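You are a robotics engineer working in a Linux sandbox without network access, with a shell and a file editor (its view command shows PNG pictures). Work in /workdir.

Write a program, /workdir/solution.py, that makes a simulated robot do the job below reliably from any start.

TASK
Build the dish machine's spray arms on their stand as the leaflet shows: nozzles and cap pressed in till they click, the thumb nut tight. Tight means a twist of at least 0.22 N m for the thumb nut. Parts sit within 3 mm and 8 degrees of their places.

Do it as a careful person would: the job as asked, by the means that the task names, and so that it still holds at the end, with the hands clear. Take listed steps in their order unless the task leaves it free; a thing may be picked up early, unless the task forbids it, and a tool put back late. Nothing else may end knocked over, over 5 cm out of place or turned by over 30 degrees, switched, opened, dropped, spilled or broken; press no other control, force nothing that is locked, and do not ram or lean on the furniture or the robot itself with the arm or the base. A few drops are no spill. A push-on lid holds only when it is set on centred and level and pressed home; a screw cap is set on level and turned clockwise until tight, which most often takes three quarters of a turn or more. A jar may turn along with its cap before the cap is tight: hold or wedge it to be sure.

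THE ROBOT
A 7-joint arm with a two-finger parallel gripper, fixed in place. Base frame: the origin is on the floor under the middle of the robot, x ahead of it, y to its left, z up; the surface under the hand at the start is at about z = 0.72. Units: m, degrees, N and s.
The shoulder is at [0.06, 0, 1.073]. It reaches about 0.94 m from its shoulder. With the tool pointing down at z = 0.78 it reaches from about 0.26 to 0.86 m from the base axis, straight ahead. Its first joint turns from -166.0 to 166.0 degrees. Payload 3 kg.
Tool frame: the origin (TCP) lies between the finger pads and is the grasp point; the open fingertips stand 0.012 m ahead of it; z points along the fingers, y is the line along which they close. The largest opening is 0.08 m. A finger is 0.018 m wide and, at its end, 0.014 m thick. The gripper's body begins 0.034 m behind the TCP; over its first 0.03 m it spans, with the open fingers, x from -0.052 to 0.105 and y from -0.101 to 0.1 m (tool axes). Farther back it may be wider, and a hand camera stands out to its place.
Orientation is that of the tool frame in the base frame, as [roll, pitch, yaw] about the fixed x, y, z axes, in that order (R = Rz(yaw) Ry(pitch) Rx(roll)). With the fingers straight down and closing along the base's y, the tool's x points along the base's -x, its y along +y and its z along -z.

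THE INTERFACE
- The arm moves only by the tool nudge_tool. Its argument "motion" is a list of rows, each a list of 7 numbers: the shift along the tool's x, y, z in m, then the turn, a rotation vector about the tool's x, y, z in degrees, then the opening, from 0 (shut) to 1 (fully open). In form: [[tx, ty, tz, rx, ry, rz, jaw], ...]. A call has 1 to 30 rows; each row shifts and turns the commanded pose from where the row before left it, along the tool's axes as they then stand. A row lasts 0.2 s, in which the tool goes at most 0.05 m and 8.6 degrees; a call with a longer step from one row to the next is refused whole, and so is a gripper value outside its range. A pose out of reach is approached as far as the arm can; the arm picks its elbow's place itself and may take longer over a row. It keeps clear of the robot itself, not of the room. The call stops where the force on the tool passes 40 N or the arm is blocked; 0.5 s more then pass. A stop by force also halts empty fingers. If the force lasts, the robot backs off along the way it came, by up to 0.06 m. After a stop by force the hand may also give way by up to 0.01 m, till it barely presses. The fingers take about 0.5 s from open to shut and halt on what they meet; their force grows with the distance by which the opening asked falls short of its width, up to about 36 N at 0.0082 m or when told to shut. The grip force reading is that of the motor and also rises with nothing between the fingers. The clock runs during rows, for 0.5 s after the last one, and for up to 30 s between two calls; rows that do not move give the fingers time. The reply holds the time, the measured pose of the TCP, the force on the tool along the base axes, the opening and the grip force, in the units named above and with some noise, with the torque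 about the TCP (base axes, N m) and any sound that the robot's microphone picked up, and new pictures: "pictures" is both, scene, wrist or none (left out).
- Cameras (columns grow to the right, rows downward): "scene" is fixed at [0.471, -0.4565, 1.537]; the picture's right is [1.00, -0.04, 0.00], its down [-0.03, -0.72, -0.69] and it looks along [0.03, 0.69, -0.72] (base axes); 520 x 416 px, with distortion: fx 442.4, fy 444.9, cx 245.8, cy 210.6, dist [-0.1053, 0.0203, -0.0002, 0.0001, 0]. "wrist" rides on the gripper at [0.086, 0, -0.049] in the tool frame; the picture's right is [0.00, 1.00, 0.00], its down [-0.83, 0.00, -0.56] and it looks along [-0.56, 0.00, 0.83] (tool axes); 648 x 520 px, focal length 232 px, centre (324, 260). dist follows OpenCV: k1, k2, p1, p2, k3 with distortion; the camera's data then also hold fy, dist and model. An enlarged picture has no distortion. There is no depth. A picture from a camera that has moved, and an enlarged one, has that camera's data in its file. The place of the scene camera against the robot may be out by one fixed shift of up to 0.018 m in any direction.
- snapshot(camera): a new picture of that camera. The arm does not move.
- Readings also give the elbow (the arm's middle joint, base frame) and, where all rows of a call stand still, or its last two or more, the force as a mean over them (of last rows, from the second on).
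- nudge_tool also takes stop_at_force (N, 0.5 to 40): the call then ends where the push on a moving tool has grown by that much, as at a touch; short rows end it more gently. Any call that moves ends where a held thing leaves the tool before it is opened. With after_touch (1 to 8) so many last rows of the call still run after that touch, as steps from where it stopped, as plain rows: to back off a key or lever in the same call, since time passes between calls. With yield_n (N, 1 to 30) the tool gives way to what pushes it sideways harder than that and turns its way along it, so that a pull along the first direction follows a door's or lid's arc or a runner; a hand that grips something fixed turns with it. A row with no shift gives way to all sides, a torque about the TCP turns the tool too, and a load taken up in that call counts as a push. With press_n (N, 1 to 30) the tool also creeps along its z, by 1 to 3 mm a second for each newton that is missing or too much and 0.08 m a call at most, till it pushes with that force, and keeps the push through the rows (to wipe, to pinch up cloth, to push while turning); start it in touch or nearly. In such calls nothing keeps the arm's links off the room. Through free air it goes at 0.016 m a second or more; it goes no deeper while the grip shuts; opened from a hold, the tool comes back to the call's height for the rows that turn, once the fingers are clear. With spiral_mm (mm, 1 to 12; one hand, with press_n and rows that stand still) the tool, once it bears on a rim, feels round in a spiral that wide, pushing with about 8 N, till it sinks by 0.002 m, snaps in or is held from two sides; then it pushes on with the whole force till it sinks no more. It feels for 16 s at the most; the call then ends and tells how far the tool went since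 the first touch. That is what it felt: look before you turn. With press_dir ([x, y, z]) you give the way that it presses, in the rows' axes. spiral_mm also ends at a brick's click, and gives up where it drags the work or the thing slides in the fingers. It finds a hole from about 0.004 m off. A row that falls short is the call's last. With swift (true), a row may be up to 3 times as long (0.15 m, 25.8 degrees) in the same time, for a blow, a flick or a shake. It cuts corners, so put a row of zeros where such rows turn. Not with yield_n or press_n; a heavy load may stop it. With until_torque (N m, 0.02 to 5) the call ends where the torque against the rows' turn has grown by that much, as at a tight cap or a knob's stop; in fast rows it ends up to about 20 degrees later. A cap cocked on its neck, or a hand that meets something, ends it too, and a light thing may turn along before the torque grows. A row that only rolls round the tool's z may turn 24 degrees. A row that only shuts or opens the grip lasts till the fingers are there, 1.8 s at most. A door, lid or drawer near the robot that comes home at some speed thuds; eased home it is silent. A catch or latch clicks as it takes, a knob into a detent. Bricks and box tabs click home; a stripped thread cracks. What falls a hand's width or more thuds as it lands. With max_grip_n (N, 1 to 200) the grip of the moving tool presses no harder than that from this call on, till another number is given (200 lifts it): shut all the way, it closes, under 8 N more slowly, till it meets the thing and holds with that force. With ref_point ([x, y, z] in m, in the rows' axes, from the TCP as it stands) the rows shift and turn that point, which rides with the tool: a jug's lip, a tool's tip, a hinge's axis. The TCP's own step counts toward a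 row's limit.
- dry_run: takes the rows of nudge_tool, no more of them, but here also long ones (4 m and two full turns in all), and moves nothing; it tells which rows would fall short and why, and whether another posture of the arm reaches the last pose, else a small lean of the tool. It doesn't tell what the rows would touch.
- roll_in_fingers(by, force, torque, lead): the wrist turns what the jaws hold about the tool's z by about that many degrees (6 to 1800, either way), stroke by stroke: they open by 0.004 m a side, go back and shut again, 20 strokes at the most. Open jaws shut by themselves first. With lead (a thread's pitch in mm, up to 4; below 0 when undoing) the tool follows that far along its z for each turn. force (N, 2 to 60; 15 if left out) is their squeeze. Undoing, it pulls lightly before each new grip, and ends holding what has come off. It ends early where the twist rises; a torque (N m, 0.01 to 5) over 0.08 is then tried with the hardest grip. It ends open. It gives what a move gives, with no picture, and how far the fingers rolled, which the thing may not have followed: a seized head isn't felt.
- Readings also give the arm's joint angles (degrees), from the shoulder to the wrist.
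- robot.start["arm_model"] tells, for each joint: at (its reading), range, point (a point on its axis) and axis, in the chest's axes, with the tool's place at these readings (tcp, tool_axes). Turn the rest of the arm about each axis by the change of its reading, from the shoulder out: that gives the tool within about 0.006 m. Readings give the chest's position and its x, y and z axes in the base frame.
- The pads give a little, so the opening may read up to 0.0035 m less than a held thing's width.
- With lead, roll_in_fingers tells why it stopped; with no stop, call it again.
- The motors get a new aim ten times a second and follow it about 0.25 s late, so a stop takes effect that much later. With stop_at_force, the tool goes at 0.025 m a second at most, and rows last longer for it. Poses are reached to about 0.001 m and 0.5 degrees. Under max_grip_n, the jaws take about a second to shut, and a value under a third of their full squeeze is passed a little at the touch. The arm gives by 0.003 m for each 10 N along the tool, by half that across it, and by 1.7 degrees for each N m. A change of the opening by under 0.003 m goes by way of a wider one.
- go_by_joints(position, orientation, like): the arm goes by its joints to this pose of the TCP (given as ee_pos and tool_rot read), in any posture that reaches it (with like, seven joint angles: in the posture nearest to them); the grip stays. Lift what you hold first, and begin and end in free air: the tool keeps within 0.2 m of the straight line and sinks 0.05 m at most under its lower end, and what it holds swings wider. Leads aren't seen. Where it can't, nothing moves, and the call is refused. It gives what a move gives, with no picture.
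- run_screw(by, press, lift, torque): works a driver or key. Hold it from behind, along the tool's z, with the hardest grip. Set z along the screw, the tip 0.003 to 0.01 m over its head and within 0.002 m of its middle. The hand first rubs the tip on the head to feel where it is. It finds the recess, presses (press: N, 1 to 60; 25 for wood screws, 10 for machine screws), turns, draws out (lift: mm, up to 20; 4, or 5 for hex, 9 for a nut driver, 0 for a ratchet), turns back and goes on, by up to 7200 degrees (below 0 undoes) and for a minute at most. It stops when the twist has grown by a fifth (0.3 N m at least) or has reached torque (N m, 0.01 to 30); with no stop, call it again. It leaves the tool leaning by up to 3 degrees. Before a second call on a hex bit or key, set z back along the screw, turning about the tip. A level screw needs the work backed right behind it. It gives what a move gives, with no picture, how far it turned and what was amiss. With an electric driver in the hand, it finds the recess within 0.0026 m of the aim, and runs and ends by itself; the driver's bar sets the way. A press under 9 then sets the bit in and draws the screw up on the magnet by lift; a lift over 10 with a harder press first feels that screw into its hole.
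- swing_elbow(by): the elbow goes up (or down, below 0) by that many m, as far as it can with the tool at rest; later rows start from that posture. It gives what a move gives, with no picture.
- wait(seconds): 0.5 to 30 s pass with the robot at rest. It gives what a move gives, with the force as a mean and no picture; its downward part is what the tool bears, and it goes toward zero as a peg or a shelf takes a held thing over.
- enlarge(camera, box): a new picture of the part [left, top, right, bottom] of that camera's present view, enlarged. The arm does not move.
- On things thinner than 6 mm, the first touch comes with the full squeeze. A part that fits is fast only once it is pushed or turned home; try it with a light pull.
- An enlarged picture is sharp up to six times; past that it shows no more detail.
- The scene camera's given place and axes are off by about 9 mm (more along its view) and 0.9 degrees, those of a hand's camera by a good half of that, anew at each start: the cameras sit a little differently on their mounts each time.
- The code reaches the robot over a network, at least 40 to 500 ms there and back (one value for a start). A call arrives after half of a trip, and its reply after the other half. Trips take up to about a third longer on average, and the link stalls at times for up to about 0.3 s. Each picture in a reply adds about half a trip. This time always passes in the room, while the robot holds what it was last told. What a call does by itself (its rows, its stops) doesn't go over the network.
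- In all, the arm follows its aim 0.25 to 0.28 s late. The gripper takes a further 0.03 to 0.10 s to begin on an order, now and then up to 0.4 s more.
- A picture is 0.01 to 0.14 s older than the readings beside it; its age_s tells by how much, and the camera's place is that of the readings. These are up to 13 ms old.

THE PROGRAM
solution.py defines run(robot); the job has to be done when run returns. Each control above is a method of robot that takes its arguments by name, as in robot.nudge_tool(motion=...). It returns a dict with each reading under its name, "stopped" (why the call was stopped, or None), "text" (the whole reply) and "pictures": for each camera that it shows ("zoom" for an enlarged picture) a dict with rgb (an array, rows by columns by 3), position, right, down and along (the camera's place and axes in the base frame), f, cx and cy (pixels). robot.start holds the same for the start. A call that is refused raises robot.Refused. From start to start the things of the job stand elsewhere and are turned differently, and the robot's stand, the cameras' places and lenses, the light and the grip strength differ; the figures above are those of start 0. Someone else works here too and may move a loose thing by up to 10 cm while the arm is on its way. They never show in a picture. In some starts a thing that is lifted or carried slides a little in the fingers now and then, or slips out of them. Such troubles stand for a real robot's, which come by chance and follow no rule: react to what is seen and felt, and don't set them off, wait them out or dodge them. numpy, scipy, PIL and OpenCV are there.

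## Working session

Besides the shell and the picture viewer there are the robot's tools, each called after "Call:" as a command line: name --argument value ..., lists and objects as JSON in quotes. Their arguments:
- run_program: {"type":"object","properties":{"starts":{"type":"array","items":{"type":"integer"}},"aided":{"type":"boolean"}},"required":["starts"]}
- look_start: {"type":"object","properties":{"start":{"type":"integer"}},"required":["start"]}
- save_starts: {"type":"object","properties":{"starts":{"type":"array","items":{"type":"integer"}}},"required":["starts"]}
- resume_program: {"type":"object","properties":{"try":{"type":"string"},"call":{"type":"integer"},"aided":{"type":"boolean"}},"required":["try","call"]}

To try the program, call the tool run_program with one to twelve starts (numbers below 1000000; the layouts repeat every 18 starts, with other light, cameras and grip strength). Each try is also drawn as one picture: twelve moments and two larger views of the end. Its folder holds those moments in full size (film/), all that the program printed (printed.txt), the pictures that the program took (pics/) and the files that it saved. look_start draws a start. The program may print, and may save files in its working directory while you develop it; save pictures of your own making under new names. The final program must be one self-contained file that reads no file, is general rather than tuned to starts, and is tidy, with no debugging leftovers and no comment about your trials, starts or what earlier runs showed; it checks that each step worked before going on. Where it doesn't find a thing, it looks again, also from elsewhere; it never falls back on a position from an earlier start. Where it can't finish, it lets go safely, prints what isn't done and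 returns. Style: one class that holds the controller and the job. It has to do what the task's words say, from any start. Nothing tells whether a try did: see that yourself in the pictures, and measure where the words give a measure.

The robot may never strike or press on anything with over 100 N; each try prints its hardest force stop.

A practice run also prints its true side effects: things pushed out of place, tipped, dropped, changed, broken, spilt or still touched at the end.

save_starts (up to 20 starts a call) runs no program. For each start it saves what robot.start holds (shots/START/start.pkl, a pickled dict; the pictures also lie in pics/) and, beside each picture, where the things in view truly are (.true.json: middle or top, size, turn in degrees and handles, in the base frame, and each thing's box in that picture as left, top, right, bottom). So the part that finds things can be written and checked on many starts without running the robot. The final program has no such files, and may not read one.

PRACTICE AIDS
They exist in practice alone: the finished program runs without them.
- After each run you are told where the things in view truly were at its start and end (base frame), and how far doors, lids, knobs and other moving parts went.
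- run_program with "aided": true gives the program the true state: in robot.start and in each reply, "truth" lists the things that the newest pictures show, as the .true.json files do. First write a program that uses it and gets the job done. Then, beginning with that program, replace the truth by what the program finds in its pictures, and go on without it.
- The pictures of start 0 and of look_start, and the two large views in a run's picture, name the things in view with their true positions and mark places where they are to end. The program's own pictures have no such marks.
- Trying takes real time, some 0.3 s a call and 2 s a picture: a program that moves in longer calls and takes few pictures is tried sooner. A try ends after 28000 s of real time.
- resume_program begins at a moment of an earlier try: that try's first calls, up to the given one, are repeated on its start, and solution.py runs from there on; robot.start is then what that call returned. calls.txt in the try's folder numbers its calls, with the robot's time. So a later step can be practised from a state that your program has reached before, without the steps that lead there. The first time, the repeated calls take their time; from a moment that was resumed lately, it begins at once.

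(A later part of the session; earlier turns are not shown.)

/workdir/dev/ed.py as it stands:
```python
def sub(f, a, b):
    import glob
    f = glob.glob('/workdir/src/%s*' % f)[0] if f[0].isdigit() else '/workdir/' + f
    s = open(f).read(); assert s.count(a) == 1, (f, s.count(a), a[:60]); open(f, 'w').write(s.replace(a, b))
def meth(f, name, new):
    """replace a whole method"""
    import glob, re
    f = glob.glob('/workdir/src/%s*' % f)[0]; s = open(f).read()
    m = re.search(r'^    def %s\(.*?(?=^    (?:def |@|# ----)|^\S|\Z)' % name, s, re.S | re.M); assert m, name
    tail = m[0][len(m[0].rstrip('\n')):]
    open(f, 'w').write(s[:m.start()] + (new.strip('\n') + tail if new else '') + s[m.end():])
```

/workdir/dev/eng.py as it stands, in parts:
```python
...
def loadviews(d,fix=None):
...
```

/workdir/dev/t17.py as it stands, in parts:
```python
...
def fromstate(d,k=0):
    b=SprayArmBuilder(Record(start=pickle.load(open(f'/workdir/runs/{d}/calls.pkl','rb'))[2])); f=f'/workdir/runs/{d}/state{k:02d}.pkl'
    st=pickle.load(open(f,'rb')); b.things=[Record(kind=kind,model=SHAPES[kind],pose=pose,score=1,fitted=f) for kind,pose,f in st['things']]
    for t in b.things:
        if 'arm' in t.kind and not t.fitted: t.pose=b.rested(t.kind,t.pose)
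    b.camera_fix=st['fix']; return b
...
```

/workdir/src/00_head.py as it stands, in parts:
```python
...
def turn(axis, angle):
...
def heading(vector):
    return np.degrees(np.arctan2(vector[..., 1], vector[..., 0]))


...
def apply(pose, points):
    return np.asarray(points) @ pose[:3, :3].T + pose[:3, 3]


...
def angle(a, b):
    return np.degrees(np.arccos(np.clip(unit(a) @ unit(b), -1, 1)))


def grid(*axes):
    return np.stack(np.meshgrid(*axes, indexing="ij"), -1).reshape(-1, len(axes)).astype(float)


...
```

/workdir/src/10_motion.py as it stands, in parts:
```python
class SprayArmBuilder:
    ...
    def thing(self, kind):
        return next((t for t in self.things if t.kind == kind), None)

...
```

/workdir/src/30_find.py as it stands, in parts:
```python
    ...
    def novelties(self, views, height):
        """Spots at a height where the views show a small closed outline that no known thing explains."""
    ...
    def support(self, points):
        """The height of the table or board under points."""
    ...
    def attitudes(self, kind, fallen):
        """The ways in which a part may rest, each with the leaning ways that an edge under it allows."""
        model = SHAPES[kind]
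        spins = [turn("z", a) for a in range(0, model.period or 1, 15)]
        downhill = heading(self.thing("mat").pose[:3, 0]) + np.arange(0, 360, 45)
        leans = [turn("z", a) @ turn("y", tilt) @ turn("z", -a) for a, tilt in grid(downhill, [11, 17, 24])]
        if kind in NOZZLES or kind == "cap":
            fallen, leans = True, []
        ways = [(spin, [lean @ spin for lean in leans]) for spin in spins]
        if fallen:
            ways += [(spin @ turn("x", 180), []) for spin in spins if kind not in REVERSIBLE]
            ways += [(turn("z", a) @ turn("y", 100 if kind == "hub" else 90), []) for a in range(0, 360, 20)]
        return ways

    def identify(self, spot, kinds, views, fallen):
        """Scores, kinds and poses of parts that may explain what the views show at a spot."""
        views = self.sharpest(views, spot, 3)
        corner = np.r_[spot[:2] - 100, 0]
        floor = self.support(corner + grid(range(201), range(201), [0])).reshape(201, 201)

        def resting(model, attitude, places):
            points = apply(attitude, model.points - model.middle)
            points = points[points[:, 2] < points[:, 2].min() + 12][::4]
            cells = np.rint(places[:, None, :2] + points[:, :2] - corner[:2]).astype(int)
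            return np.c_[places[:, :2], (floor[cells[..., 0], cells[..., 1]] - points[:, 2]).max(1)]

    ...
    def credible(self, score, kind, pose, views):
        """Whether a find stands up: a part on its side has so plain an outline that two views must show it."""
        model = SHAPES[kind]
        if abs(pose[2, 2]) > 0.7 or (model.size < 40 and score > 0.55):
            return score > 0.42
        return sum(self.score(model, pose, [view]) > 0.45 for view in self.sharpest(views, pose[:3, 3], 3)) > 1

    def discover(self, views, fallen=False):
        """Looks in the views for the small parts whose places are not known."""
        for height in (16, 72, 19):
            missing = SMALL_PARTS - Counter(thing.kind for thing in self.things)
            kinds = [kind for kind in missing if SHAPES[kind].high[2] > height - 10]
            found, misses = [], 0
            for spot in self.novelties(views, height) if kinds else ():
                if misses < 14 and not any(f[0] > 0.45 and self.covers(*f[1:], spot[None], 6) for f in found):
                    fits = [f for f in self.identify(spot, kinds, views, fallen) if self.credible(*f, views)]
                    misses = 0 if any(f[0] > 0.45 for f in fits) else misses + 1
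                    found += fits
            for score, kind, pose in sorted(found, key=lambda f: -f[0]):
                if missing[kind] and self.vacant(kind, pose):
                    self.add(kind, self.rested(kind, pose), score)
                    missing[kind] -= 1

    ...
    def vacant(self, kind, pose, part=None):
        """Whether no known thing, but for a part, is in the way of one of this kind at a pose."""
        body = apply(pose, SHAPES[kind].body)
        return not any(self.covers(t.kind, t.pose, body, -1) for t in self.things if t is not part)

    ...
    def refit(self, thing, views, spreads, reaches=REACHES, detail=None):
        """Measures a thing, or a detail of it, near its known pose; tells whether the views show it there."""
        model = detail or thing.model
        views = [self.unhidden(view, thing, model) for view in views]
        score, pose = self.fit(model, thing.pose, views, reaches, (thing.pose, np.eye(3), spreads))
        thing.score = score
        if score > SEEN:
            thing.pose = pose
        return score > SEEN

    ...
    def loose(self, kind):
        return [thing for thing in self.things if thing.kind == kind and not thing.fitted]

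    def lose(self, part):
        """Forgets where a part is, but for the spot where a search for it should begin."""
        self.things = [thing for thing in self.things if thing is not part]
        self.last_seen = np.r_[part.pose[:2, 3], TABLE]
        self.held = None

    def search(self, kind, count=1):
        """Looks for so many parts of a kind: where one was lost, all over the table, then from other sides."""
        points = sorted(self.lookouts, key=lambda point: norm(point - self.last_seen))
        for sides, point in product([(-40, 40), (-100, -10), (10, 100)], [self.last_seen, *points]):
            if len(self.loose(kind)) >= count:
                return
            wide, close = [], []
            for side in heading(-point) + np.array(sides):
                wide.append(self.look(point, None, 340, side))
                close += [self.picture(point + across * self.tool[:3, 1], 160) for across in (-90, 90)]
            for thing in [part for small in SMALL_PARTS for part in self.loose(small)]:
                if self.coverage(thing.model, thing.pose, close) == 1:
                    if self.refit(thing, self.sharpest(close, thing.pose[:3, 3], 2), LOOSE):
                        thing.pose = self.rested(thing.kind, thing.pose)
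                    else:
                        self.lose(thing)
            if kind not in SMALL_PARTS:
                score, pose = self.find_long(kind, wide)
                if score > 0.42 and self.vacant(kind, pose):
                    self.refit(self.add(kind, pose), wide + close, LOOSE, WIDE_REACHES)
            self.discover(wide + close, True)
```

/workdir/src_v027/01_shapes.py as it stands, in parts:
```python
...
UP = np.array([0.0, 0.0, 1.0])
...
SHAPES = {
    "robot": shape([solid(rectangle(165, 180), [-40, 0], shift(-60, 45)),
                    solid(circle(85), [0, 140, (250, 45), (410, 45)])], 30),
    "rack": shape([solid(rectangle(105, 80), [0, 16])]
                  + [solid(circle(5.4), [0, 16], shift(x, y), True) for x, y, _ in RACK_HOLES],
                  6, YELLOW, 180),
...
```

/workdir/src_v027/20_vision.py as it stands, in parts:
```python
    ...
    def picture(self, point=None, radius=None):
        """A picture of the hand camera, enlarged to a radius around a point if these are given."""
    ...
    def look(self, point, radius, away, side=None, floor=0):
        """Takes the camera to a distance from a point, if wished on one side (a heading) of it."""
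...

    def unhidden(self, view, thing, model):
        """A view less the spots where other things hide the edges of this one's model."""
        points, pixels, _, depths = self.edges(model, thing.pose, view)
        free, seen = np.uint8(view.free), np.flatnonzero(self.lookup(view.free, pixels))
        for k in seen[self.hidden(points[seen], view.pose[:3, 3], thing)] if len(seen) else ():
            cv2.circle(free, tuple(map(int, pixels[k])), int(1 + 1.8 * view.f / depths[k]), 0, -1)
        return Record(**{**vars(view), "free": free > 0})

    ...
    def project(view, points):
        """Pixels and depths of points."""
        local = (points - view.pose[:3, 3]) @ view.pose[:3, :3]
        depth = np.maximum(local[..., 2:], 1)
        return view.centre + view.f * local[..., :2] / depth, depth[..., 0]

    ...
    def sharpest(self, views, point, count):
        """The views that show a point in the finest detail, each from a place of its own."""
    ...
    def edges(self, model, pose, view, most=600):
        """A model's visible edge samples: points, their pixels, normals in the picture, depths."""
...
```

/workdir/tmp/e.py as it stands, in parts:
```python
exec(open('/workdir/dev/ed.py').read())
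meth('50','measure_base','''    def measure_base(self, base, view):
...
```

```bash
cd /workdir && cat src/02_hand.py; sed -n '1,/^LEAFLET/p' src/03_steps.py; cat src/10_motion.py
```

```text
def block(x, y, z, spacing):
    """Points on the faces of a box that spans the given ranges."""
    points = grid(*(np.linspace(a, b, 2 * int(np.ceil((b - a) / spacing / 2)) + 1) for a, b in (x, y, z)))
    return points[((points == points.min(0)) | (points == points.max(0))).any(1)]


# The hand in the tool frame; a finger's y counts outward from its pad.
PAD_MIDDLE = 3.5
FINGERTIP = 12.0
CAMERA = np.array([86.0, 0.0, -49.0])
FINGER = np.concatenate([grid(np.linspace(-x, x, 5), np.linspace(0, y, 4), [z]) for x, y, z in (
    (9, 14, FINGERTIP), (9, 14, 4), (9, 15, -5), (10, 20, -14), (10.5, 26, -23), (10.5, 26, -33))])
PALM = np.concatenate([block((-18, 18), (-101, 101), (-60, -34), 10),
                       block((-29, 29), (-101, 101), (-110, -60), 18),
                       block((-52, -28), (-18, 18), (-82, -43), 10),
                       block((30, 80), (-6, 6), (-96, -70), 13),
                       apply(shift(*CAMERA) @ turn("y", -34), block((-17, 14), (-14, 14), (-27, 1), 9))])


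def grip(width, at, depth, cost):
    """A hold: the tool's pose in a part's frame, with the fingertips a depth beyond the pose at."""
    return Record(width=width, cost=cost, pose=at @ shift(0, 0, depth - FINGERTIP))


def top_grips(width, lowest, places=(0,)):
    """Holds from above that reach down to a height of the part."""
    holds = []
    for x, rise, tilt in grid(places, [0, 2], range(-50, 51, 10)):
        height = lowest + rise + abs(turn("y", tilt)[2, :3]) @ (9, 0, 4)
        cost = x * x / 60 + 2 * rise + abs(tilt) / 4 + 20 * (abs(tilt) > 30)
        holds.append(grip(width, shift(x, 0, height) @ pointing(0, tilt), 4, cost))
    return holds


def side_grips(width, waist, length):
    """Holds for a part that has fallen over: from all round on its waist, and by its two ends."""
    holds = [grip(width, shift(0, 0, waist) @ pointing(0, side * tilt), depth, 20 - depth + tilt / 10)
             for depth, tilt, side in grid([5, 2.5, 0.5], [40, 45, 50, 65, 90, 115, 130, 135, 155], [-1, 1])]
    return holds + [grip(length, shift(0, 0, length / 2) @ turn("y", 90) @ turn("z", a), 5, 32)
                    for a in (90, -90) if length < 60]


def step(kind, base, seat, mouth, drop, pressed=False):
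    """A part goes on a base at a seat. It is a close fit from mouth, and may be let go from drop, above it."""
    return Record(kind=kind, base=base, seat=seat, mouth=mouth, drop=drop, pressed=pressed,
                  depth=SHAPES[base].high[2] - seat[2, 3])


GRIPS = {
    "thrust ring": top_grips(44, 1.5),
    "hub": top_grips(24, 54) + side_grips(24, 52, 69) + side_grips(24, 30, 69),
    "wash arm": top_grips(44, 3, (-15, -9, 0, 9, 15)) + top_grips(30, 4, (-41, 41)),
    "wash nozzle": top_grips(18.9, 10.5) + side_grips(18.9, 14, 24),
    "corner nozzle": top_grips(18.9, 10.5) + side_grips(18.9, 14, 24),
    "spacer": top_grips(35.8, 11) + side_grips(35.8, 15, 24),
    "rinse arm": top_grips(44, 7, (-15, 0, 15)) + top_grips(22, 4, (-41, 41)),
    "collar": top_grips(37.8, 1.5),
    "thumb nut": top_grips(35.4, 4) + side_grips(35.4, 8, 16),
    "rinse nozzle": top_grips(15.9, 10.5) + side_grips(15.9, 14, 24),
    "cap": top_grips(19, 3) + side_grips(19, 7, 17),
}
LEAFLET = [
class SprayArmBuilder:
    """Finds the parts, plans the hand's ways among them and fits them one by one."""

    def __init__(self, robot):
        self.robot = robot
        self.clicked = False
        self.note(robot.start)
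        self.aim, self.opening = self.tool, min(self.width, 80)
        self.camera_fix = np.eye(4)
        self.held = self.in_hand = None
        chest = shift(*np.multiply(robot.start["chest position"], 1000))
        model = robot.start["arm_model"]
        tool = chest @ shift(*np.multiply(model["tcp"], 1000))
        tool[:3, :3] = Rotation.from_matrix(np.transpose(model["tool_axes"])).as_matrix()
        points, axes = apply(chest, np.multiply(model["point"], 1000)), unit(np.array(model["axis"]))
        twists = np.zeros((7, 4, 4))
        twists[:, :3, :3] = np.cross(np.eye(3), axes[:, None])
        twists[:, :3, 3] = np.cross(points, axes)
        low, high = np.transpose(model["range"])
        self.arm = Record(at=np.array(model["at"]), low=low, high=high, points=points, axes=axes,
                          twists=twists, tool=tool)
        self.lens = self.view(robot.start["pictures"]["wrist"])
        self.mount = inv(self.tool) @ self.lens.pose
        self.things, self.mishaps, self.maps = [], [], []
        self.add("robot", shift(*points[0]) @ shift(0, 0, -333))

    def add(self, kind, pose, score=1.0):
        self.things.append(Record(kind=kind, model=SHAPES[kind], pose=pose, score=score, fitted=False))
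        return self.things[-1]

    def thing(self, kind):
        return next((t for t in self.things if t.kind == kind), None)

    # ---- Moving ----

    def note(self, reply):
        """Keeps a reply's readings; returns why the call was stopped, if it was."""
        self.tool = shift(*np.multiply(reply["ee_pos"], 1000))
        self.tool[:3, :3] = Rotation.from_euler("xyz", reply["tool_rot"], degrees=True).as_matrix()
        self.joints = np.array(reply["joint angles"])
        self.width = reply["width"] * 1000
        self.force = np.array(reply["ft_force"])
        self.twist = reply["wrist_torque"][2]
        self.clicked |= any(sound in str(reply.get("heard")) for sound in ("snap", "click"))
        return reply["stopped"]

    def send(self, rows, **options):
        """Runs rows of a shift, a turn and an opening; returns why they were stopped, if they were."""
        for first in range(0, len(rows), 30):
            batch = np.array(rows[first:first + 30], float)
            motion = (batch / (1000, 1000, 1000, 1, 1, 1, 80)).tolist()
            stopped = self.note(self.robot.nudge_tool(motion=motion, **options))
            for row in batch:
                self.aim = self.aim @ to_pose(row[:6])
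            if stopped:
                self.aim = self.tool
                return stopped
            unloaded = shift(*-self.force * GIVE) @ self.tool
            if "press_n" in options or apart(unloaded, self.aim) > 4:
                self.aim = unloaded
        return None

    def move(self, *steps, pace=45.0, rest=0, **options):
        """Goes straight through poses; a number among the steps is a new opening of the fingers."""
        rows, at = [], self.aim
        for step in steps:
            if np.isscalar(step):
                self.opening = step
                rows.append([0] * 6 + [step])
                continue
            way = to_vector(inv(at) @ step)
            count = int(max(norm(way[:3]) / pace, norm(way[3:]) / 8)) + 1
            for k in range(count):
                along = way[:3] @ to_pose(way * k / count)[:3, :3]
                rows.append([*along / count, *way[3:] / count, self.opening])
            at = step
        return self.send(rows + [[0] * 6 + [self.opening]] * rest, **options)

    def roll(self, by, pace, pitch=0.0, **options):
        """Turns the tool about its z and follows a thread's pitch."""
        count = int(abs(by) / pace) + 1
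        return self.send([[0, 0, pitch * by / 360 / count, 0, 0, by / count, self.opening]] * count, **options)

    def chain(self, joints):
        """The tool's poses and the joints' points and axes for rows of joint angles."""
        pose, points, axes = np.tile(np.eye(4), (len(joints), 1, 1)), [], []
        turns = np.radians(joints - self.arm.at).T[:, :, None, None]
        for twist, point, axis, a in zip(self.arm.twists, self.arm.points, self.arm.axes, turns):
            points.append(pose[:, :3, :3] @ point + pose[:, :3, 3])
            axes.append(pose[:, :3, :3] @ axis)
            pose = pose @ (np.eye(4) + np.sin(a) * twist + (1 - np.cos(a)) * (twist @ twist))
        return pose @ self.arm.tool, np.stack(points, 1), np.stack(axes, 1)

    def postures(self, goals):
        """The easiest joint angles for tool poses and their strain (inf: out of reach)."""
        goals = np.repeat(goals, 3, 0)
        seeds = np.tile([[0.0, 20, 0, 120, 0, 45, 0], [0, 20, 0, 140, 80, 30, -80], [0, 20, 0, 140, -80, 30, 80]],
                        (len(goals) // 3, 1))
        seeds[:, 0] = heading(goals[:, :3, 3] - 200 * goals[:, :3, 2] - self.arm.points[0])
        seeds[:, 6] = (seeds[:, 6] + seeds[:, 0] - heading(goals[:, :3, 1]) + 315) % 360 - 225
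        joints, strain = self.solve(goals, seeds)
        best = (strain.reshape(-1, 3) + (0, 0.3, 0.3)).argmin(1) + np.arange(0, len(goals), 3)
        return joints[best], strain[best]

    def solve(self, goals, seeds):
        """Joint angles for tool poses, found from seeds and kept off their limits, and their strain."""
        goals = np.asarray(goals)
        joints = np.broadcast_to(seeds, (len(goals), 7))
        easy = self.arm.low + (20, 15, 20, 44, 20, 25, 15), self.arm.high - (20, 15, 20, 10, 20, 60, 15)
        liking = np.array([0, 0, 4, 0, 1, 0, 0]) * 2e-4
        for pull in np.r_[np.full(14, 10.0), 3, 1, 0.3, 0, 0, 0]:
            poses, points, axes = self.chain(joints)
            spin = Rotation.from_matrix(goals[:, :3, :3] @ poses[:, :3, :3].transpose(0, 2, 1)).as_rotvec()
            error = np.c_[(goals - poses)[:, :3, 3] / 300, spin]
            slopes = np.dstack([np.cross(axes, poses[:, None, :3, 3] - points) / 300, axes])
            excess = joints - np.clip(joints, *easy)
            stiffness = pull * (liking + 2e-3 * (excess != 0) + 5e-4) + 3e-4
            spring = pull * np.radians(liking * joints + 2e-3 * excess)
            step = np.degrees(np.linalg.solve(slopes @ slopes.transpose(0, 2, 1) + stiffness[:, None] * np.eye(7),
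                                              slopes @ error[..., None] - spring[..., None])[..., 0])
            step /= np.maximum(1, abs(step).max(1, keepdims=True) / 20)
            joints = np.clip(joints + step, self.arm.low + 2, self.arm.high - 2)
        strain = ((excess / 7) ** 2).sum(1) + (liking * joints ** 2).sum(1)
        return joints, np.where(norm(error, axis=1) < 0.002, strain, np.inf)

    def seconds(self, start, end):
        """About how long the arm takes between postures."""
        return (abs(end - start) * (1, 1, 0.5, 1, 1, 1, 0.8)).max(-1) / 30

    def gaps(self, points, enough, radii=0.0, ignore=()):
        """How far balls are from the table and the things on it, as far as that is under enough."""
        radii = np.broadcast_to(radii, len(points))
        bottoms = points[:, 2] - radii
        gaps = np.minimum(enough, bottoms - TABLE)
        for thing in self.things:
            if any(thing is other for other in ignore):
                continue
            model = thing.model
            top = apply(thing.pose, model.middle)[2] + abs(thing.pose[2, :3]) @ (model.high - model.middle)
            low = np.flatnonzero(bottoms < top + enough)
            local = (points[low] - thing.pose[:3, 3]) @ thing.pose[:3, :3]
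            size = radii[low] + (8 if thing.kind == "leaflet" else 0)
            near = np.maximum(model.low - local, local - model.high).max(1) - size < enough
            if near.any():
                gaps[low[near]] = np.minimum(gaps[low[near]], distance(model.solids, local[near]) - size[near])
        return gaps

    def clearance(self, joints, opening, enough, part=None, shifts=((0, 0, 0),)):
        """The least gap between the room and the arm in these postures, shifted in these ways.

        A part that is named does not count; otherwise what the hand holds counts as the arm's.
        """
        poses, points, axes = self.chain(np.atleast_2d(joints))
        finger = FINGER + (0, opening / 2, 0)
        load = [apply(self.in_hand, self.held.model.points[::3])] if self.held and not part else []
        hand = np.concatenate([PALM, finger, finger * (1, -1, 1), *load, grid([0], [0], [-150, -190, -230])])
        links = [points[:, 4] - back * axes[:, 4] + side * axes[:, 5] for back, side in
                 [*grid([0, 60, 120], [-55, 0, 55]), *grid([180, 240, 300, 360], [0])]]
        balls = np.concatenate([hand @ poses[:, :3, :3].transpose(0, 2, 1) + poses[:, None, :3, 3],
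                                np.stack(links, 1)], 1)
        balls = np.concatenate([balls + offset for offset in shifts])
        radii = np.zeros(balls.shape[:2])
        radii[:, :len(PALM)], radii[:, len(hand) - 3:] = 2, 60
        return self.gaps(balls.reshape(-1, 3), enough, radii.ravel(), (part, self.held)).min()

    def stations(self, pose, joints):
        """Poses on a way up from a pose, drawn toward the middle of the arm's reach as far as need be."""
        outward = (pose[:3, 3] - self.arm.points[0]) * (1, 1, 0)
        aside = unit(outward) * np.sign(480 - norm(outward))
        rises, slants = [0, 25, 50, 80, 110, 150, 200, 260, 330], np.array([0, 0.3, 0.6, 1.0])
        poses = [shift(*aside * slant * max(rise - 30, 0) + (0, 0, rise)) @ pose
                 for rise, slant in grid(rises, slants)]
        postures, strain = self.solve(poses, joints)
        strain = strain.reshape(len(rises), -1)
        cut_off = np.logical_or.accumulate(np.isinf(strain))
        best = (strain + 2 * slants + 100 * cut_off).argmin(1) + len(slants) * np.arange(len(rises))
        return [Record(pose=poses[k], joints=postures[k], rise=rise, cut_off=cut_off.flat[k])
                for k, rise in zip(best, rises) if np.isfinite(strain.flat[k])]

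    def route(self, goal, joints, margin):
        """The two stations of the lowest way to a pose that keeps a margin from everything."""
        opening = self.width if self.held else self.opening

        def clear(postures):
            return self.clearance(postures, opening, margin) >= margin

        starts, ends = ([s for s in self.stations(*end) if clear(s.joints)]
                        for end in ((self.tool, self.joints), (goal, joints)))
        pairs = [(a, b) for a in starts for b in ends]
        for a, b in sorted(pairs, key=lambda pair: sum(s.rise + 40 * (s.rise > 0) + 700 * s.cut_off for s in pair)):
            count = int(abs(a.joints - b.joints)[:6].max() / 3 + abs(a.joints - b.joints)[6] / 12) + 3
            way = np.linspace(a.joints, b.joints, count)
            if clear(way[1::4]) and clear(way):
                return a, b
        return None

    def swing(self, pose, joints, splits=2):
        """Goes by the joints to a pose, in halves where the robot refuses the whole way."""
        try:
            stopped = self.note(self.robot.go_by_joints(
                position=(pose[:3, 3] / 1000).tolist(), like=joints.tolist(),
                orientation=Rotation.from_matrix(pose[:3, :3]).as_euler("xyz", degrees=True).tolist()))
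            self.aim = self.tool if stopped else pose
            return stopped
        except self.robot.Refused as refusal:
            if not splits:
                return str(refusal)
        half = (self.joints + joints) / 2
        return (self.swing(self.chain(half[None])[0][0], half, splits - 1)
                or self.swing(pose, joints, splits - 1))

    def travel(self, goal, joints):
        """Rises, crosses and sinks to a pose in free air and rests there; tells whether it got there."""
        way, sink = to_vector(inv(self.tool) @ goal), []
        if norm(way[:3]) > 15 or norm(way[3:]) > 12:
            start, end = self.route(goal, joints, 18) or self.route(goal, joints, 9) or (None, None)
            if not start:
                return False
            lift = [shift(0, 0, 30) @ self.tool] * (start.rise > 30) + [start.pose]
            sink = [shift(0, 0, height) @ goal for height in (30, 10) if height < end.rise]
            if (start.rise and self.move(*lift)) or self.swing(end.pose, end.joints):
                return False
        return not self.move(*sink, goal, rest=2) and norm((self.tool - goal)[:3, 3]) < 7
```

```bash
cd /workdir && cp -r src src_v033 && cat > dev/t31.py <<'E'
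# replay a search: dir state firstcall kind truepoint [nearest-to point of the lost part]
exec(open('/workdir/dev/t17.py').read().split("if __name__")[0])
def setup(d,k,a,kind,was):
    b=fromstate(d,k); _,V,C=loadviews(d,b.camera_fix)
    b.lose(min(b.loose(kind),key=lambda t:norm(t.pose[:2,3]-was)))
    V=[v for v in V if v.call>=a]; groups=[]; i=0
    while i+6<=len(V):
        if V[i].f<240 and V[i+3].f<240: groups.append(V[i:i+6]); i+=6
        else: i+=1
    return b,groups
CASES={'hub':('033_start138',1,62,'hub',(559,152),(557,-149,747)),'noz':('033_start113',8,218,'wash nozzle',(596,-38),(565,309,730))}
if __name__=='__main__':
    *args,P=CASES[sys.argv[1]]; P=np.array(P,float); kind=args[3]
    b,groups=setup(*args)
    for g in groups[:15]:
        views=[g[0],g[3],g[1],g[2],g[4],g[5]]
        if not b.sharpest(views,P,3): continue
        out=[]
        for h in (16,72,19):
            sp=b.novelties(views,h); dd=[norm(s[:2]-P[:2]) for s in sp]; out.append('%d/%d d%.0f'%(np.argmin(dd),len(sp),min(dd)))
        fits=sorted(b.identify(np.r_[P[:2],736],[kind],views,True),key=lambda f:-f[0])[:2]
        print(g[0].call,['%.1f'%(v.f/b.project(v,P[None])[1][0]) for v in b.sharpest(views,P,3)],out,' | '.join('%.2f d%.1f t%.0f c%d v%d'%(s,norm(apply(p,SHAPES[kind].middle)-P),angle(p[:3,2],UP),b.credible(s,kind,p,views),b.vacant(kind,p)) for s,_,p in fits),flush=True)
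E
python3 dev/t31.py hub > tmp/o1.txt 2>&1 & python3 dev/t31.py noz; wait; cat tmp/o1.txt
```

```text
221 ['1.3', '1.0'] ['5/99 d10', '44/113 d30', '6/101 d10'] 0.41 d0.5 t90 c0 v1 | 0.34 d15.8 t83 c0 v1
231 ['1.3'] ['4/107 d5', '9/126 d54', '2/108 d7'] 0.50 d10.4 t90 c0 v1 | 0.36 d12.1 t92 c0 v1
241 ['1.6', '1.4'] ['3/109 d5', '26/123 d21', '3/108 d6'] 0.29 d4.3 t86 c0 v1 | 0.27 d2.5 t175 c0 v1
261 ['1.4', '1.0'] ['2/131 d5', '65/150 d9', '2/131 d4'] 0.43 d0.5 t90 c0 v1 | 0.43 d0.6 t91 c0 v1
271 ['1.5', '0.5'] ['6/85 d8', '13/101 d40', '6/85 d5'] 0.38 d0.7 t91 c0 v1 | 0.35 d12.2 t90 c0 v1
281 ['0.6'] ['27/100 d2', '23/113 d47', '27/100 d4'] 0.39 d1.7 t93 c0 v1 | 0.37 d18.9 t91 c0 v1
291 ['1.5', '1.4'] ['0/90 d8', '27/109 d22', '0/91 d10'] 0.34 d0.5 t91 c0 v1 | 0.33 d0.4 t89 c0 v1
301 ['0.4'] ['114/140 d15', '126/162 d151', '114/140 d22'] 0.43 d22.6 t178 c1 v1 | 0.37 d10.1 t1 c0 v1
311 ['1.9'] ['3/148 d15', '76/171 d20', '3/148 d17'] 0.53 d0.6 t90 c0 v1 | 0.52 d0.6 t90 c0 v1
321 ['0.8'] ['14/89 d10', '9/107 d31', '14/89 d7'] 0.39 d0.8 t90 c0 v1 | 0.31 d7.7 t92 c0 v1
331 ['0.9'] ['10/110 d11', '6/118 d71', '10/109 d13'] 0.17 d2.9 t91 c0 v1 | 0.15 d1.8 t92 c0 v1
341 ['2.0', '1.4'] ['1/93 d4', '34/108 d25', '1/93 d5'] 0.33 d0.5 t91 c0 v1 | 0.33 d0.6 t91 c0 v1
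361 ['1.7', '0.5'] ['0/151 d15', '83/172 d13', '0/153 d18'] 0.39 d0.9 t90 c0 v1 | 0.38 d0.9 t90 c0 v1
66 ['1.6', '1.6'] ['0/113 d23', '46/129 d16', '0/114 d24'] 0.24 d9.0 t101 c0 v1 | 0.18 d11.5 t92 c0 v1
76 ['2.0', '1.4'] ['44/136 d18', '40/154 d21', '33/136 d17'] 0.24 d10.5 t105 c0 v1 | 0.17 d16.6 t100 c0 v1
86 ['1.9', '1.3'] ['0/133 d23', '9/151 d21', '3/133 d23'] 0.37 d4.3 t107 c0 v1 | 0.32 d9.3 t106 c0 v1
96 ['0.7'] ['101/147 d19', '120/178 d85', '99/147 d22'] 0.25 d21.3 t26 c0 v1 | 0.24 d19.1 t98 c0 v1
106 ['0.6'] ['1/173 d11', '0/181 d85', '1/174 d7'] 0.60 d5.7 t108 c0 v1 | 0.52 d7.9 t99 c0 v1
116 ['1.7', '1.5'] ['0/96 d22', '9/123 d11', '0/96 d23'] 0.39 d3.9 t109 c0 v1 | 0.27 d8.0 t104 c0 v1
126 ['1.7', '1.1'] ['126/147 d18', '106/161 d12', '130/155 d19'] 0.24 d10.9 t100 c0 v1 | 0.23 d9.4 t96 c0 v1
136 ['1.4', '1.3'] ['0/105 d16', '26/120 d36', '0/105 d19'] 0.46 d4.3 t107 c0 v1 | 0.40 d7.2 t106 c0 v1
169 ['0.7'] ['10/144 d32', '96/166 d69', '92/141 d30'] 0.26 d19.1 t99 c0 v1 | 0.25 d24.2 t21 c0 v1
179 ['2.0', '1.4'] ['2/125 d32', '54/145 d20', '1/129 d30'] 0.24 d10.4 t105 c0 v1 | 0.18 d13.1 t103 c0 v1
189 ['1.9', '1.3'] ['2/137 d16', '23/155 d20', '2/138 d16'] 0.36 d4.4 t107 c0 v1 | 0.32 d9.1 t106 c0 v1
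199 ['0.6'] ['1/166 d7', '0/173 d90', '1/166 d5'] 0.52 d7.2 t102 c0 v1 | 0.47 d8.1 t100 c0 v1
```

```bash
cd /workdir && for f in dev/x*.py dev/t[12][0-9].py; do echo "$f: $(head -1 $f | cut -c1-110)"; done; cat dev/x6.py; cat dev/rec.py
```

```text
dev/x1.py: def run(robot):
dev/x2.py: def run(robot):
dev/x3.py: def run(robot):
dev/x4.py: def run(robot):
dev/x5.py: def run(robot):
dev/x6.py: def run(robot):
dev/x7.py: def overturn(b, st, tilts):
dev/t10.py: __name__='x'; exec(open('/workdir/dev/t6.py').read())
dev/t11.py: exec(open('/workdir/dev/eng.py').read())
dev/t12.py: exec(open('/workdir/dev/eng.py').read())
dev/t13.py: exec(open('/workdir/dev/eng.py').read())
dev/t14.py: exec(open('/workdir/dev/eng.py').read())
dev/t15.py: exec(open('/workdir/dev/eng.py').read())
dev/t16.py: exec(open('/workdir/dev/eng.py').read())
dev/t17.py: # offline planning from saved first states
dev/t18.py: # phantoms: in search views with every true part known, what else would be found?
dev/t19.py: # true parts in search views: per-view scores
dev/t20.py: # held measurement in the dark, offline
dev/t21.py: # where could a dropped part not be taken? half of the drops roll on till they touch something
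dev/t22.py: exec(open('/workdir/dev/replay.py').read().split("if __name__")[0])
dev/t23.py: import re,glob,numpy as np
dev/t24.py: exec(open('/workdir/dev/t17.py').read().split("if __name__")[0])
dev/t25.py: import re,glob,numpy as np,collections,sys
dev/t26.py: import re,glob,numpy as np,sys
dev/t27.py: import glob,re,os
dev/t28.py: # replay first measure_base of every step with other priors; error of the aim against where the tool ended
dev/t29.py: exec(open('/workdir/dev/t17.py').read().split("if __name__")[0])
def run(robot):
    d, k, n = CASE
    b = resumed(robot, d, k); b.aim = b.tool
    b.lose(b.loose(LEAFLET[k].kind)[0]); b.last_seen = np.r_[b.tool[:2, 3], TABLE]
    try: b.build(LEAFLET[k:k + n]); print('done')
    except RuntimeError as e: print(e)
import pickle, time
np.set_printoptions(precision=1, suppress=True, linewidth=220)
class Rec:
    def __init__(s, robot):
        s._r = robot; s.start = robot.start; s.Refused = robot.Refused; s._t = time.time(); s._n = 0
        s._f = open('calls.pkl', 'wb'); pickle.dump(('start', {}, robot.start), s._f); s._l = open('trace.txt', 'w')
    def __getattr__(s, name):
        def call(**k):
            import sys
            f = sys._getframe(1); who = []
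            while f and len(who) < 2 and f.f_code.co_name not in ('run', 'do'):
                if f.f_code.co_name not in who + ['move', 'send', 'swing', 'picture', '<genexpr>', '<listcomp>', 'build']: who.append(f.f_code.co_name)
                f = f.f_back
            try: r = getattr(s._r, name)(**k)
            except s.Refused as e:
                pickle.dump((name, k, str(e)), s._f); print('REFUSED', name, k, e, file=s._l, flush=True); raise
            pickle.dump((name, k, r), s._f); s._f.flush(); s._n += 1
            line = '%d %4.0f/%.0f %6s %s %s' % (s._n, time.time() - s._t, time.process_time(), r.get('time_s'), name[:5], '<'.join(who))
            if 'ee_pos' in r:
                line += ' p%s r%s F%s Mz%.2f w%.1f q%s' % (np.array(r['ee_pos']) * 1000, np.array(r['tool_rot']), np.array(r['ft_force']), r['wrist_torque'][2], r['width'] * 1000, np.rint(r['joint angles']).astype(int))
                if 'like' in k and abs(np.array(k['like']) - r['joint angles']).max() > 12: line += ' LIKE%s' % np.rint(k['like']).astype(int)
                for key in ('heard', 'stopped'):
                    if r.get(key): line += ' %s:%s' % (key.upper(), str(r[key])[:70])
            print(' '.join(line.split()), file=s._l, flush=True)
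            return r
        return call

class Dbg(SprayArmBuilder):
    """logs decisions, saves overlays and state for resuming"""
    def log(s, *a): print('   #', *a, file=s.robot._l, flush=True)
    def shot(s, tag, view, things):
        im = view.rgb[..., ::-1].copy()
        for t, c in zip(things, ((255, 0, 255), (0, 255, 255))):
            for p in s.edges(t.model, t.pose, view)[1]:
                if s.lookup(view.free, p) or t is s.held: cv2.circle(im, tuple(np.rint(np.clip(p, -1e4, 1e4) * 8).astype(int)), 8, c, -1, cv2.LINE_AA, 3)
        cv2.imwrite('o%03d_%s_%s.jpg' % (s.robot._n, tag, things[0].kind.replace(' ', '')), im)
    def refit(s, thing, views, spreads, reaches=REACHES, detail=None):
        before = thing.pose; r = super().refit(thing, views, spreads, reaches, detail); m = thing.model.middle
        import sys; who = sys._getframe(1).f_code.co_name
        s.log('refit', who, thing.kind, '%.2f' % thing.score, 'at', apply(thing.pose, m), 'd', apply(thing.pose, m) - apply(before, m), to_vector(thing.pose @ inv(before))[3:], 'tilt %.0f' % angle(thing.pose[:3, 2], UP))
        if len(views) == 1: s.shot(who, s.unhidden(views[0], thing, thing.model), [thing])
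        return r
    def measure_held(s, view):
        before = s.in_hand; r = super().measure_held(view); m = s.held.model.middle
        s.log('held', s.held.kind, '%.2f' % s.held.score, 'd', apply(s.in_hand, m) - apply(before, m), to_vector(s.in_hand @ inv(before))[3:]); s.shot('held', view, [s.held]); return r
    def plan(s, step, parts, aside=False):
        t = time.process_time(); p = super().plan(step, parts, aside)
        s.log('plan ASIDE' if aside else 'plan', step.kind, '%.1fs' % (time.process_time() - t), *(('cost %.1f grip %.1f risk %.1f open %.0f tilt %.0f lift' % (p.cost, p.grip.cost, p.onward.risk, p.opening - p.grip.width, angle(-p.pose[:3, 2], UP)), round(getattr(p.onward, 'lift', -1), 1), p.pose[:3, 3]) if p else ('NONE',))); return p
    def lose(s, part): s.log('LOSE', part.kind, part.pose[:3, 3]); super().lose(part)
    def add(s, kind, pose, score=1.0):
        import sys
        if sys._getframe(1).f_code.co_name != 'hardship': s.log('add', kind, '%.2f' % score, apply(pose, SHAPES[kind].middle), 'tilt %.0f' % angle(pose[:3, 2], UP))
        return super().add(kind, pose, score)
    def insert(s, step, plan, feel):
        s.log('aim', plan.pose[:3, 3], 'lift %.1f' % plan.lift); r = super().insert(step, plan, feel)
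        s.log('insert', step.kind, 'OK' if r else 'FAILED', s.clicked, s.tool[:3, 3] - plan.pose[:3, 3], s.force); return r
    def snug(s):
        r = super().snug(); s.log('snug %.3f' % r); return r
    def calibrate(s, *a):
        r = super().calibrate(*a); s.log('calibrate', 'OK' if r else 'FAILED', (to_vector(s.camera_fix) * (1, 1, 1, 10, 10, 10))); return r
    def find_work(s): s.log('FIND WORK'); super().find_work()
    def set_down(s, plan=None): s.log('SET DOWN', bool(plan)); super().set_down(plan)
    def press_home(s, step, part): s.log('PRESS HOME'); super().press_home(step, part)
    def seated(s, part, seat):
        r = super().seated(part, seat)
        if not r: s.log('NOT SEATED', part.kind)
        return r
    def travel(s, goal, joints):
        r = super().travel(goal, joints)
        if not r: s.log('TRAVEL FAILED', goal[:3, 3])
        return r
    def do(s, step):
        k = [x is step for x in LEAFLET].index(True); s.log('STEP', k, step.kind, 'call', s.robot._n)
        pickle.dump(dict(fix=s.camera_fix, lookouts=s.lookouts, things=[(t.kind, t.pose, t.fitted) for t in s.things], call=s.robot._n, opening=s.opening), open('state%02d.pkl' % k, 'wb'))
        super().do(step)

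def resumed(robot, d, k):
    """a builder in the state saved before step k of try d"""
    start = pickle.load(open('/workdir/runs/%s/calls.pkl' % d, 'rb'))[2]
    r = Rec(robot); r.start = start; r._f.seek(0); pickle.dump(('start', {}, start), r._f); r._f.truncate()
    b = Dbg(r); st = pickle.load(open('/workdir/runs/%s/state%02d.pkl' % (d, k), 'rb')); r._n = st['call']
    b.camera_fix, b.lookouts, b.opening = st['fix'], st['lookouts'], st['opening']; b.last_seen = b.lookouts.mean(0)
    b.things = [Record(kind=kind, model=SHAPES[kind], pose=pose, score=1, fitted=f) for kind, pose, f in st['things']]
    b.note(r.wait(seconds=0.5)); return b
```

```bash
cd /workdir && cat dev/t21.py dev/t18.py; cat dev/replay.py | head -40
```

```text
# where could a dropped part not be taken? half of the drops roll on till they touch something
exec(open('/workdir/dev/t17.py').read().split("def play")[0])
def drops(d,k,n):
    b=fromstate(d,k); st=LEAFLET[k]; part=b.loose(st.kind)[0]; rng=np.random.default_rng(k); home=part.pose[:3,3].copy()
    S=b.thing('stand').pose; S=S@turn('z',180*((inv(S)@b.thing('leaflet').pose)[1,3]<0)); cnt=0
    def fits(p): return b.gaps(apply(p,part.model.points)+(0,0,1),1,ignore=(part,)).min()>=0 and (inv(b.thing('leaflet').pose)@p)[1,3]<0
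    while cnt<n:
        u=rng.uniform(); c=home*(1-u)+b.seat(st)[:3,3]*u+rng.normal(0,50,3); c[2]=720
        tilt=0 if st.kind in('thrust ring','collar') else rng.choice([0,180]) if 'nut' in st.kind else rng.choice([0,90,90,90,180])
        if st.kind=='hub': tilt=101
        p=shift(*c)@turn('z',rng.uniform(0,360))@turn('y',tilt)@shift(*-part.model.middle); pts=apply(p,part.model.points)
        if np.ptp(b.support(pts))>0: continue
        p=shift(0,0,(b.support(pts)-pts[:,2]).max())@p
        if not fits(p): continue
        if cnt%2:
            for _ in range(120):
                q=shift(*p[:3,1]*.5)@p
                if not fits(q) or np.ptp(b.support(apply(q,part.model.points)))>0: break
                p=q
        part.pose=b.rested(st.kind,p); cnt+=1
        yield b,st,part,'(%.0f,%.0f t%d)'%(*apply(inv(S)@p,part.model.middle)[:2],tilt)
if __name__=='__main__':
  for a in sys.argv[1:]:
    d,k,n=a.split(':'); t0=time.time(); bad=[tag for b,st,part,tag in drops(d,int(k),int(n)) if not b.plan(st,[part])]
    print(d,LEAFLET[int(k)].kind,len(bad),'of',n,'%.0fs'%(time.time()-t0),*bad,flush=True)
# phantoms: in search views with every true part known, what else would be found?
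exec(open('/workdir/dev/t17.py').read().split("def play")[0])
d=sys.argv[1]; s=fromstate(d,0); b,V,C=loadviews(d,s.camera_fix); b.things=s.things; del C
if d=='022_start48': b.thing('thrust ring').pose=shift(615,237,724)
V=[v for v in V if v.call>int(sys.argv[2])]
groups=[]; i=0
while i+6<=len(V):
    if V[i].f<240 and V[i+3].f<240 and V[i+5].call-V[i].call<10: groups.append(V[i:i+6]); i+=6
    else: i+=1
ims=[]
for g in groups:
    t0=time.time(); views=[g[0],g[3],g[1],g[2],g[4],g[5]]; out=[]
    for spot in b.novelties(views,16)[:14]:
        fits=b.identify(spot,list(SMALL_PARTS),views,True)
        best={}
        for f in sorted(fits,key=lambda f:f[0]): best[f[1]]=f
        for sc,k,p in best.values():
            if sc>0.39 and b.vacant(k,p):
                out.append('%s %.2f t%.0f (%.0f,%.0f)'%(k,sc,angle(p[:3,2],UP),*p[:2,3]))
                vs=b.sharpest(views,p[:3,3],3)
                out[-1]+=' '+'/'.join('%.2f'%b.score(SHAPES[k],p,[v]) for v in vs)
                if sc>.45 and len(ims)<24:
                    for v in (vs+vs)[:2]:
                        im=draw(b,SHAPES[k],p,v,size=200); cv2.putText(im,k+' %.2f'%sc,(3,14),0,.45,(0,255,255)); ims.append(im)
    print(g[0].call,'%.0fs'%(time.time()-t0),' | '.join(out),flush=True)
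if ims: mont(ims,'/workdir/tmp/m.png',6)
# replays a try's survey offline from its recorded replies
exec(open('/workdir/dev/eng.py').read())
import resource
def rss(): return resource.getrusage(resource.RUSAGE_SELF).ru_maxrss//1024
class Replay:
    class Refused(Exception): pass
    def __init__(s,d): s._f=open(f'/workdir/runs/{d}/calls.pkl','rb'); s.start=pickle.load(s._f)[2]
    def __getattr__(s,name):
        def call(**k):
            n,_,r=pickle.load(s._f); assert n==name,(n,name)
            if isinstance(r,str): raise s.Refused(r)
            return r
        return call
if __name__=='__main__':
    print('import',rss()); b=SprayArmBuilder(Replay(sys.argv[1]))
    for name in ('seek','calibrate','refit','discover','novelties'):
        def wrap(f,name=name):
            def g(*a,**k):
                r0=rss(); r=f(*a,**k)
                if rss()>r0+8: print(name,r0,rss())
                return r
            return g
        setattr(b,name,wrap(getattr(b,name)))
    t=time.process_time(); b.survey(); print(rss(),len(b.things),time.process_time()-t)
```

```bash
cd /workdir && python3 - <<'E'
exec(open('dev/ed.py').read())
sub('20','''    def unhidden(self, view, thing, model):
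        """A view less the spots where other things hide the edges of this one's model."""
        points, pixels, _, depths = self.edges(model, thing.pose, view)
''','''    def unhidden(self, view, points, thing=None):
        """A view less the spots where these points of a thing lie behind other things."""
        pixels, depths = self.project(view, points)
''')
sub('30','views = [self.unhidden(view, thing, model) for view in views]','views = [self.unhidden(view, self.edges(model, thing.pose, view)[0], thing) for view in views]')
sub('30','''            ways += [(turn("z", a) @ turn("y", 100 if kind == "hub" else 90), []) for a in range(0, 360, 20)]
''','''            sides = grid(range(0, 360, 20), *(([82, 100, 120], [0, 45]) if kind == "hub" else ([90], [0])))
            ways += [(turn("z", yaw) @ turn("y", tilt) @ turn("z", spin), []) for yaw, tilt, spin in sides]
''')
E
sed -i 's/s.unhidden(views\[0\], thing, thing.model)/s.unhidden(views[0], s.edges(thing.model, thing.pose, views[0])[0], thing)/' dev/rec.py
python3 - <<'E'
s=open('/workdir/dev/t31.py').read()
s=s.replace("        fits=sorted(","""        t0=time.time(); patch=P+grid(range(-30,31,3),range(-30,31,3),[0]); patch[:,2]=b.support(patch)+10
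        views=[b.unhidden(v,patch) for v in b.sharpest(views,P,3)]; out.append('%.2fs'%(time.time()-t0))
        fits=sorted(""").replace("for h in (16,72,19)","for h in ()")
open('/workdir/dev/t31.py','w').write(s)
E
python3 dev/t31.py hub > tmp/o1.txt 2>&1 & python3 dev/t31.py noz; wait; cat tmp/o1.txt
```

```text
221 ['1.0', '1.3'] ['0.05s'] 0.39 d0.5 t90 c1 v1 | 0.28 d18.4 t88 c0 v1
231 ['1.3'] ['0.04s'] 0.18 d16.6 t89 c0 v1 | 0.16 d18.7 t178 c0 v1
241 ['1.6', '1.4'] ['0.05s'] 0.29 d0.5 t90 c0 v1 | 0.29 d0.4 t90 c0 v1
261 ['1.0', '1.4'] ['0.04s'] 0.44 d0.5 t90 c0 v1 | 0.43 d0.6 t91 c0 v1
271 ['1.5', '0.5'] ['0.04s'] 0.27 d0.7 t91 c0 v1 | 0.20 d7.1 t88 c0 v1
281 ['0.6'] ['0.03s'] 0.18 d16.2 t89 c0 v1 | 0.15 d15.6 t90 c0 v1
291 ['1.5', '1.4'] ['0.05s'] 0.39 d0.4 t91 c1 v1 | 0.37 d0.3 t89 c1 v1
301 ['0.4'] ['0.04s'] 0.26 d22.6 t178 c0 v1 | 0.25 d18.6 t91 c0 v1
311 ['1.9'] ['0.02s'] 0.49 d0.6 t90 c0 v1 | 0.48 d0.6 t90 c0 v1
321 ['0.8'] ['0.03s'] 0.27 d22.1 t89 c0 v1 | 0.21 d21.1 t91 c0 v1
331 ['0.9'] ['0.02s'] 
341 ['2.0', '1.4'] ['0.04s'] 0.43 d0.5 t91 c0 v1 | 0.42 d0.6 t91 c0 v1
361 ['1.7', '0.5'] ['0.04s'] 0.39 d0.9 t90 c0 v1 | 0.39 d0.9 t90 c0 v1
66 ['1.6', '1.6'] ['0.04s'] 0.64 d1.2 t111 c1 v1 | 0.42 d0.7 t111 c0 v1
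76 ['2.0', '1.4'] ['0.04s'] 0.38 d2.7 t120 c0 v1 | 0.32 d4.0 t102 c0 v1
86 ['1.9', '1.3'] ['0.04s'] 0.62 d2.2 t110 c1 v1 | 0.35 d4.3 t107 c0 v1
96 ['0.7'] ['0.03s'] 0.44 d34.0 t128 c0 v1 | 0.24 d34.2 t120 c0 v1
106 ['0.6'] ['0.02s'] 0.65 d10.4 t119 c0 v1 | 0.55 d5.6 t119 c0 v1
116 ['1.7', '1.5'] ['0.04s'] 0.66 d1.2 t110 c1 v1 | 0.55 d2.7 t109 c1 v1
126 ['1.7', '1.1'] ['0.04s'] 0.35 d3.7 t120 c0 v1 | 0.26 d11.8 t105 c0 v1
136 ['1.4', '1.3'] ['0.04s'] 0.60 d2.1 t111 c1 v1 | 0.46 d1.6 t115 c1 v1
169 ['0.7'] ['0.03s'] 0.26 d9.9 t81 c0 v1 | 0.25 d34.2 t122 c0 v1
179 ['2.0', '1.4'] ['0.04s'] 0.38 d2.4 t120 c0 v1 | 0.31 d3.9 t101 c0 v1
189 ['1.9', '1.3'] ['0.04s'] 0.59 d2.1 t110 c1 v1 | 0.33 d4.4 t107 c0 v1
199 ['0.6'] ['0.03s'] 0.64 d11.3 t119 c0 v1 | 0.58 d7.4 t121 c0 v1
```

```bash
cd /workdir && python3 - <<'E'
exec(open('dev/ed.py').read())
sub('30','''                    fits = [f for f in self.identify(spot, kinds, views, fallen) if self.credible(*f, views)]
''','''                    patch = spot + grid(range(-30, 31, 3), range(-30, 31, 3), [0])
                    patch[:, 2] = self.support(patch) + height - 6
                    near = [self.unhidden(view, patch) for view in self.sharpest(views, spot, 3)]
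                    fits = [f for f in self.identify(spot, kinds, near, fallen) if self.credible(*f, near)]
''')
sub('30','''        views = self.sharpest(views, spot, 3)
        corner =''','''        corner =''')
sub('30','''        """Looks for so many parts of a kind: where one was lost, all over the table, then from other sides."""
        points = sorted(self.lookouts, key=lambda point: norm(point - self.last_seen))
        for sides, point in product([(-40, 40), (-100, -10), (10, 100)], [self.last_seen, *points]):
''','''        """Looks for so many parts of a kind: where one was lost, over the table, round the stand, from elsewhere."""
        points = [self.last_seen, *sorted(self.lookouts, key=lambda point: norm(point - self.last_seen))]
        stand = self.thing("stand").pose
        far = [(point, 340, heading(-point) + side) for side, point in product((0, -55, 55), points)]
        near = [(apply(stand, spot), 230, heading(spot[1] * stand[:3, 1])) for spot in grid([-120, 120], [-45, 45], [0])]
        for point, away, bearing in far[:len(points)] + near + far[len(points):]:
''')
sub('30','''            for side in heading(-point) + np.array(sides):
                wide.append(self.look(point, None, 340, side))
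                close += [self.picture(point + across * self.tool[:3, 1], 160) for across in (-90, 90)]
''','''            for side in (-40, 40):
                wide.append(self.look(point, None, away, bearing + side))
                close += [self.picture(point + k * away * self.tool[:3, 1], 0.47 * away) for k in (-0.26, 0.26)]
''')
E
(timeout 560 python3 dev/t21.py 033_start109:8:24 033_start109:18:24 > tmp/o1.txt 2>&1 &  timeout 560 python3 dev/t21.py 033_start107:18:20 033_start107:19:16 033_start107:14:12 033_start107:13:12 ; wait; cat tmp/o1.txt)
```

```text
033_start107 rinse nozzle 2 of 20 301s (-9,-84 t90) (52,-75 t90)
033_start107 cap 4 of 16 257s (-82,62 t90) (-3,67 t0) (-72,63 t90) (-58,-23 t90)
033_start109 wash nozzle 1 of 24 203s (121,134 t180)
```

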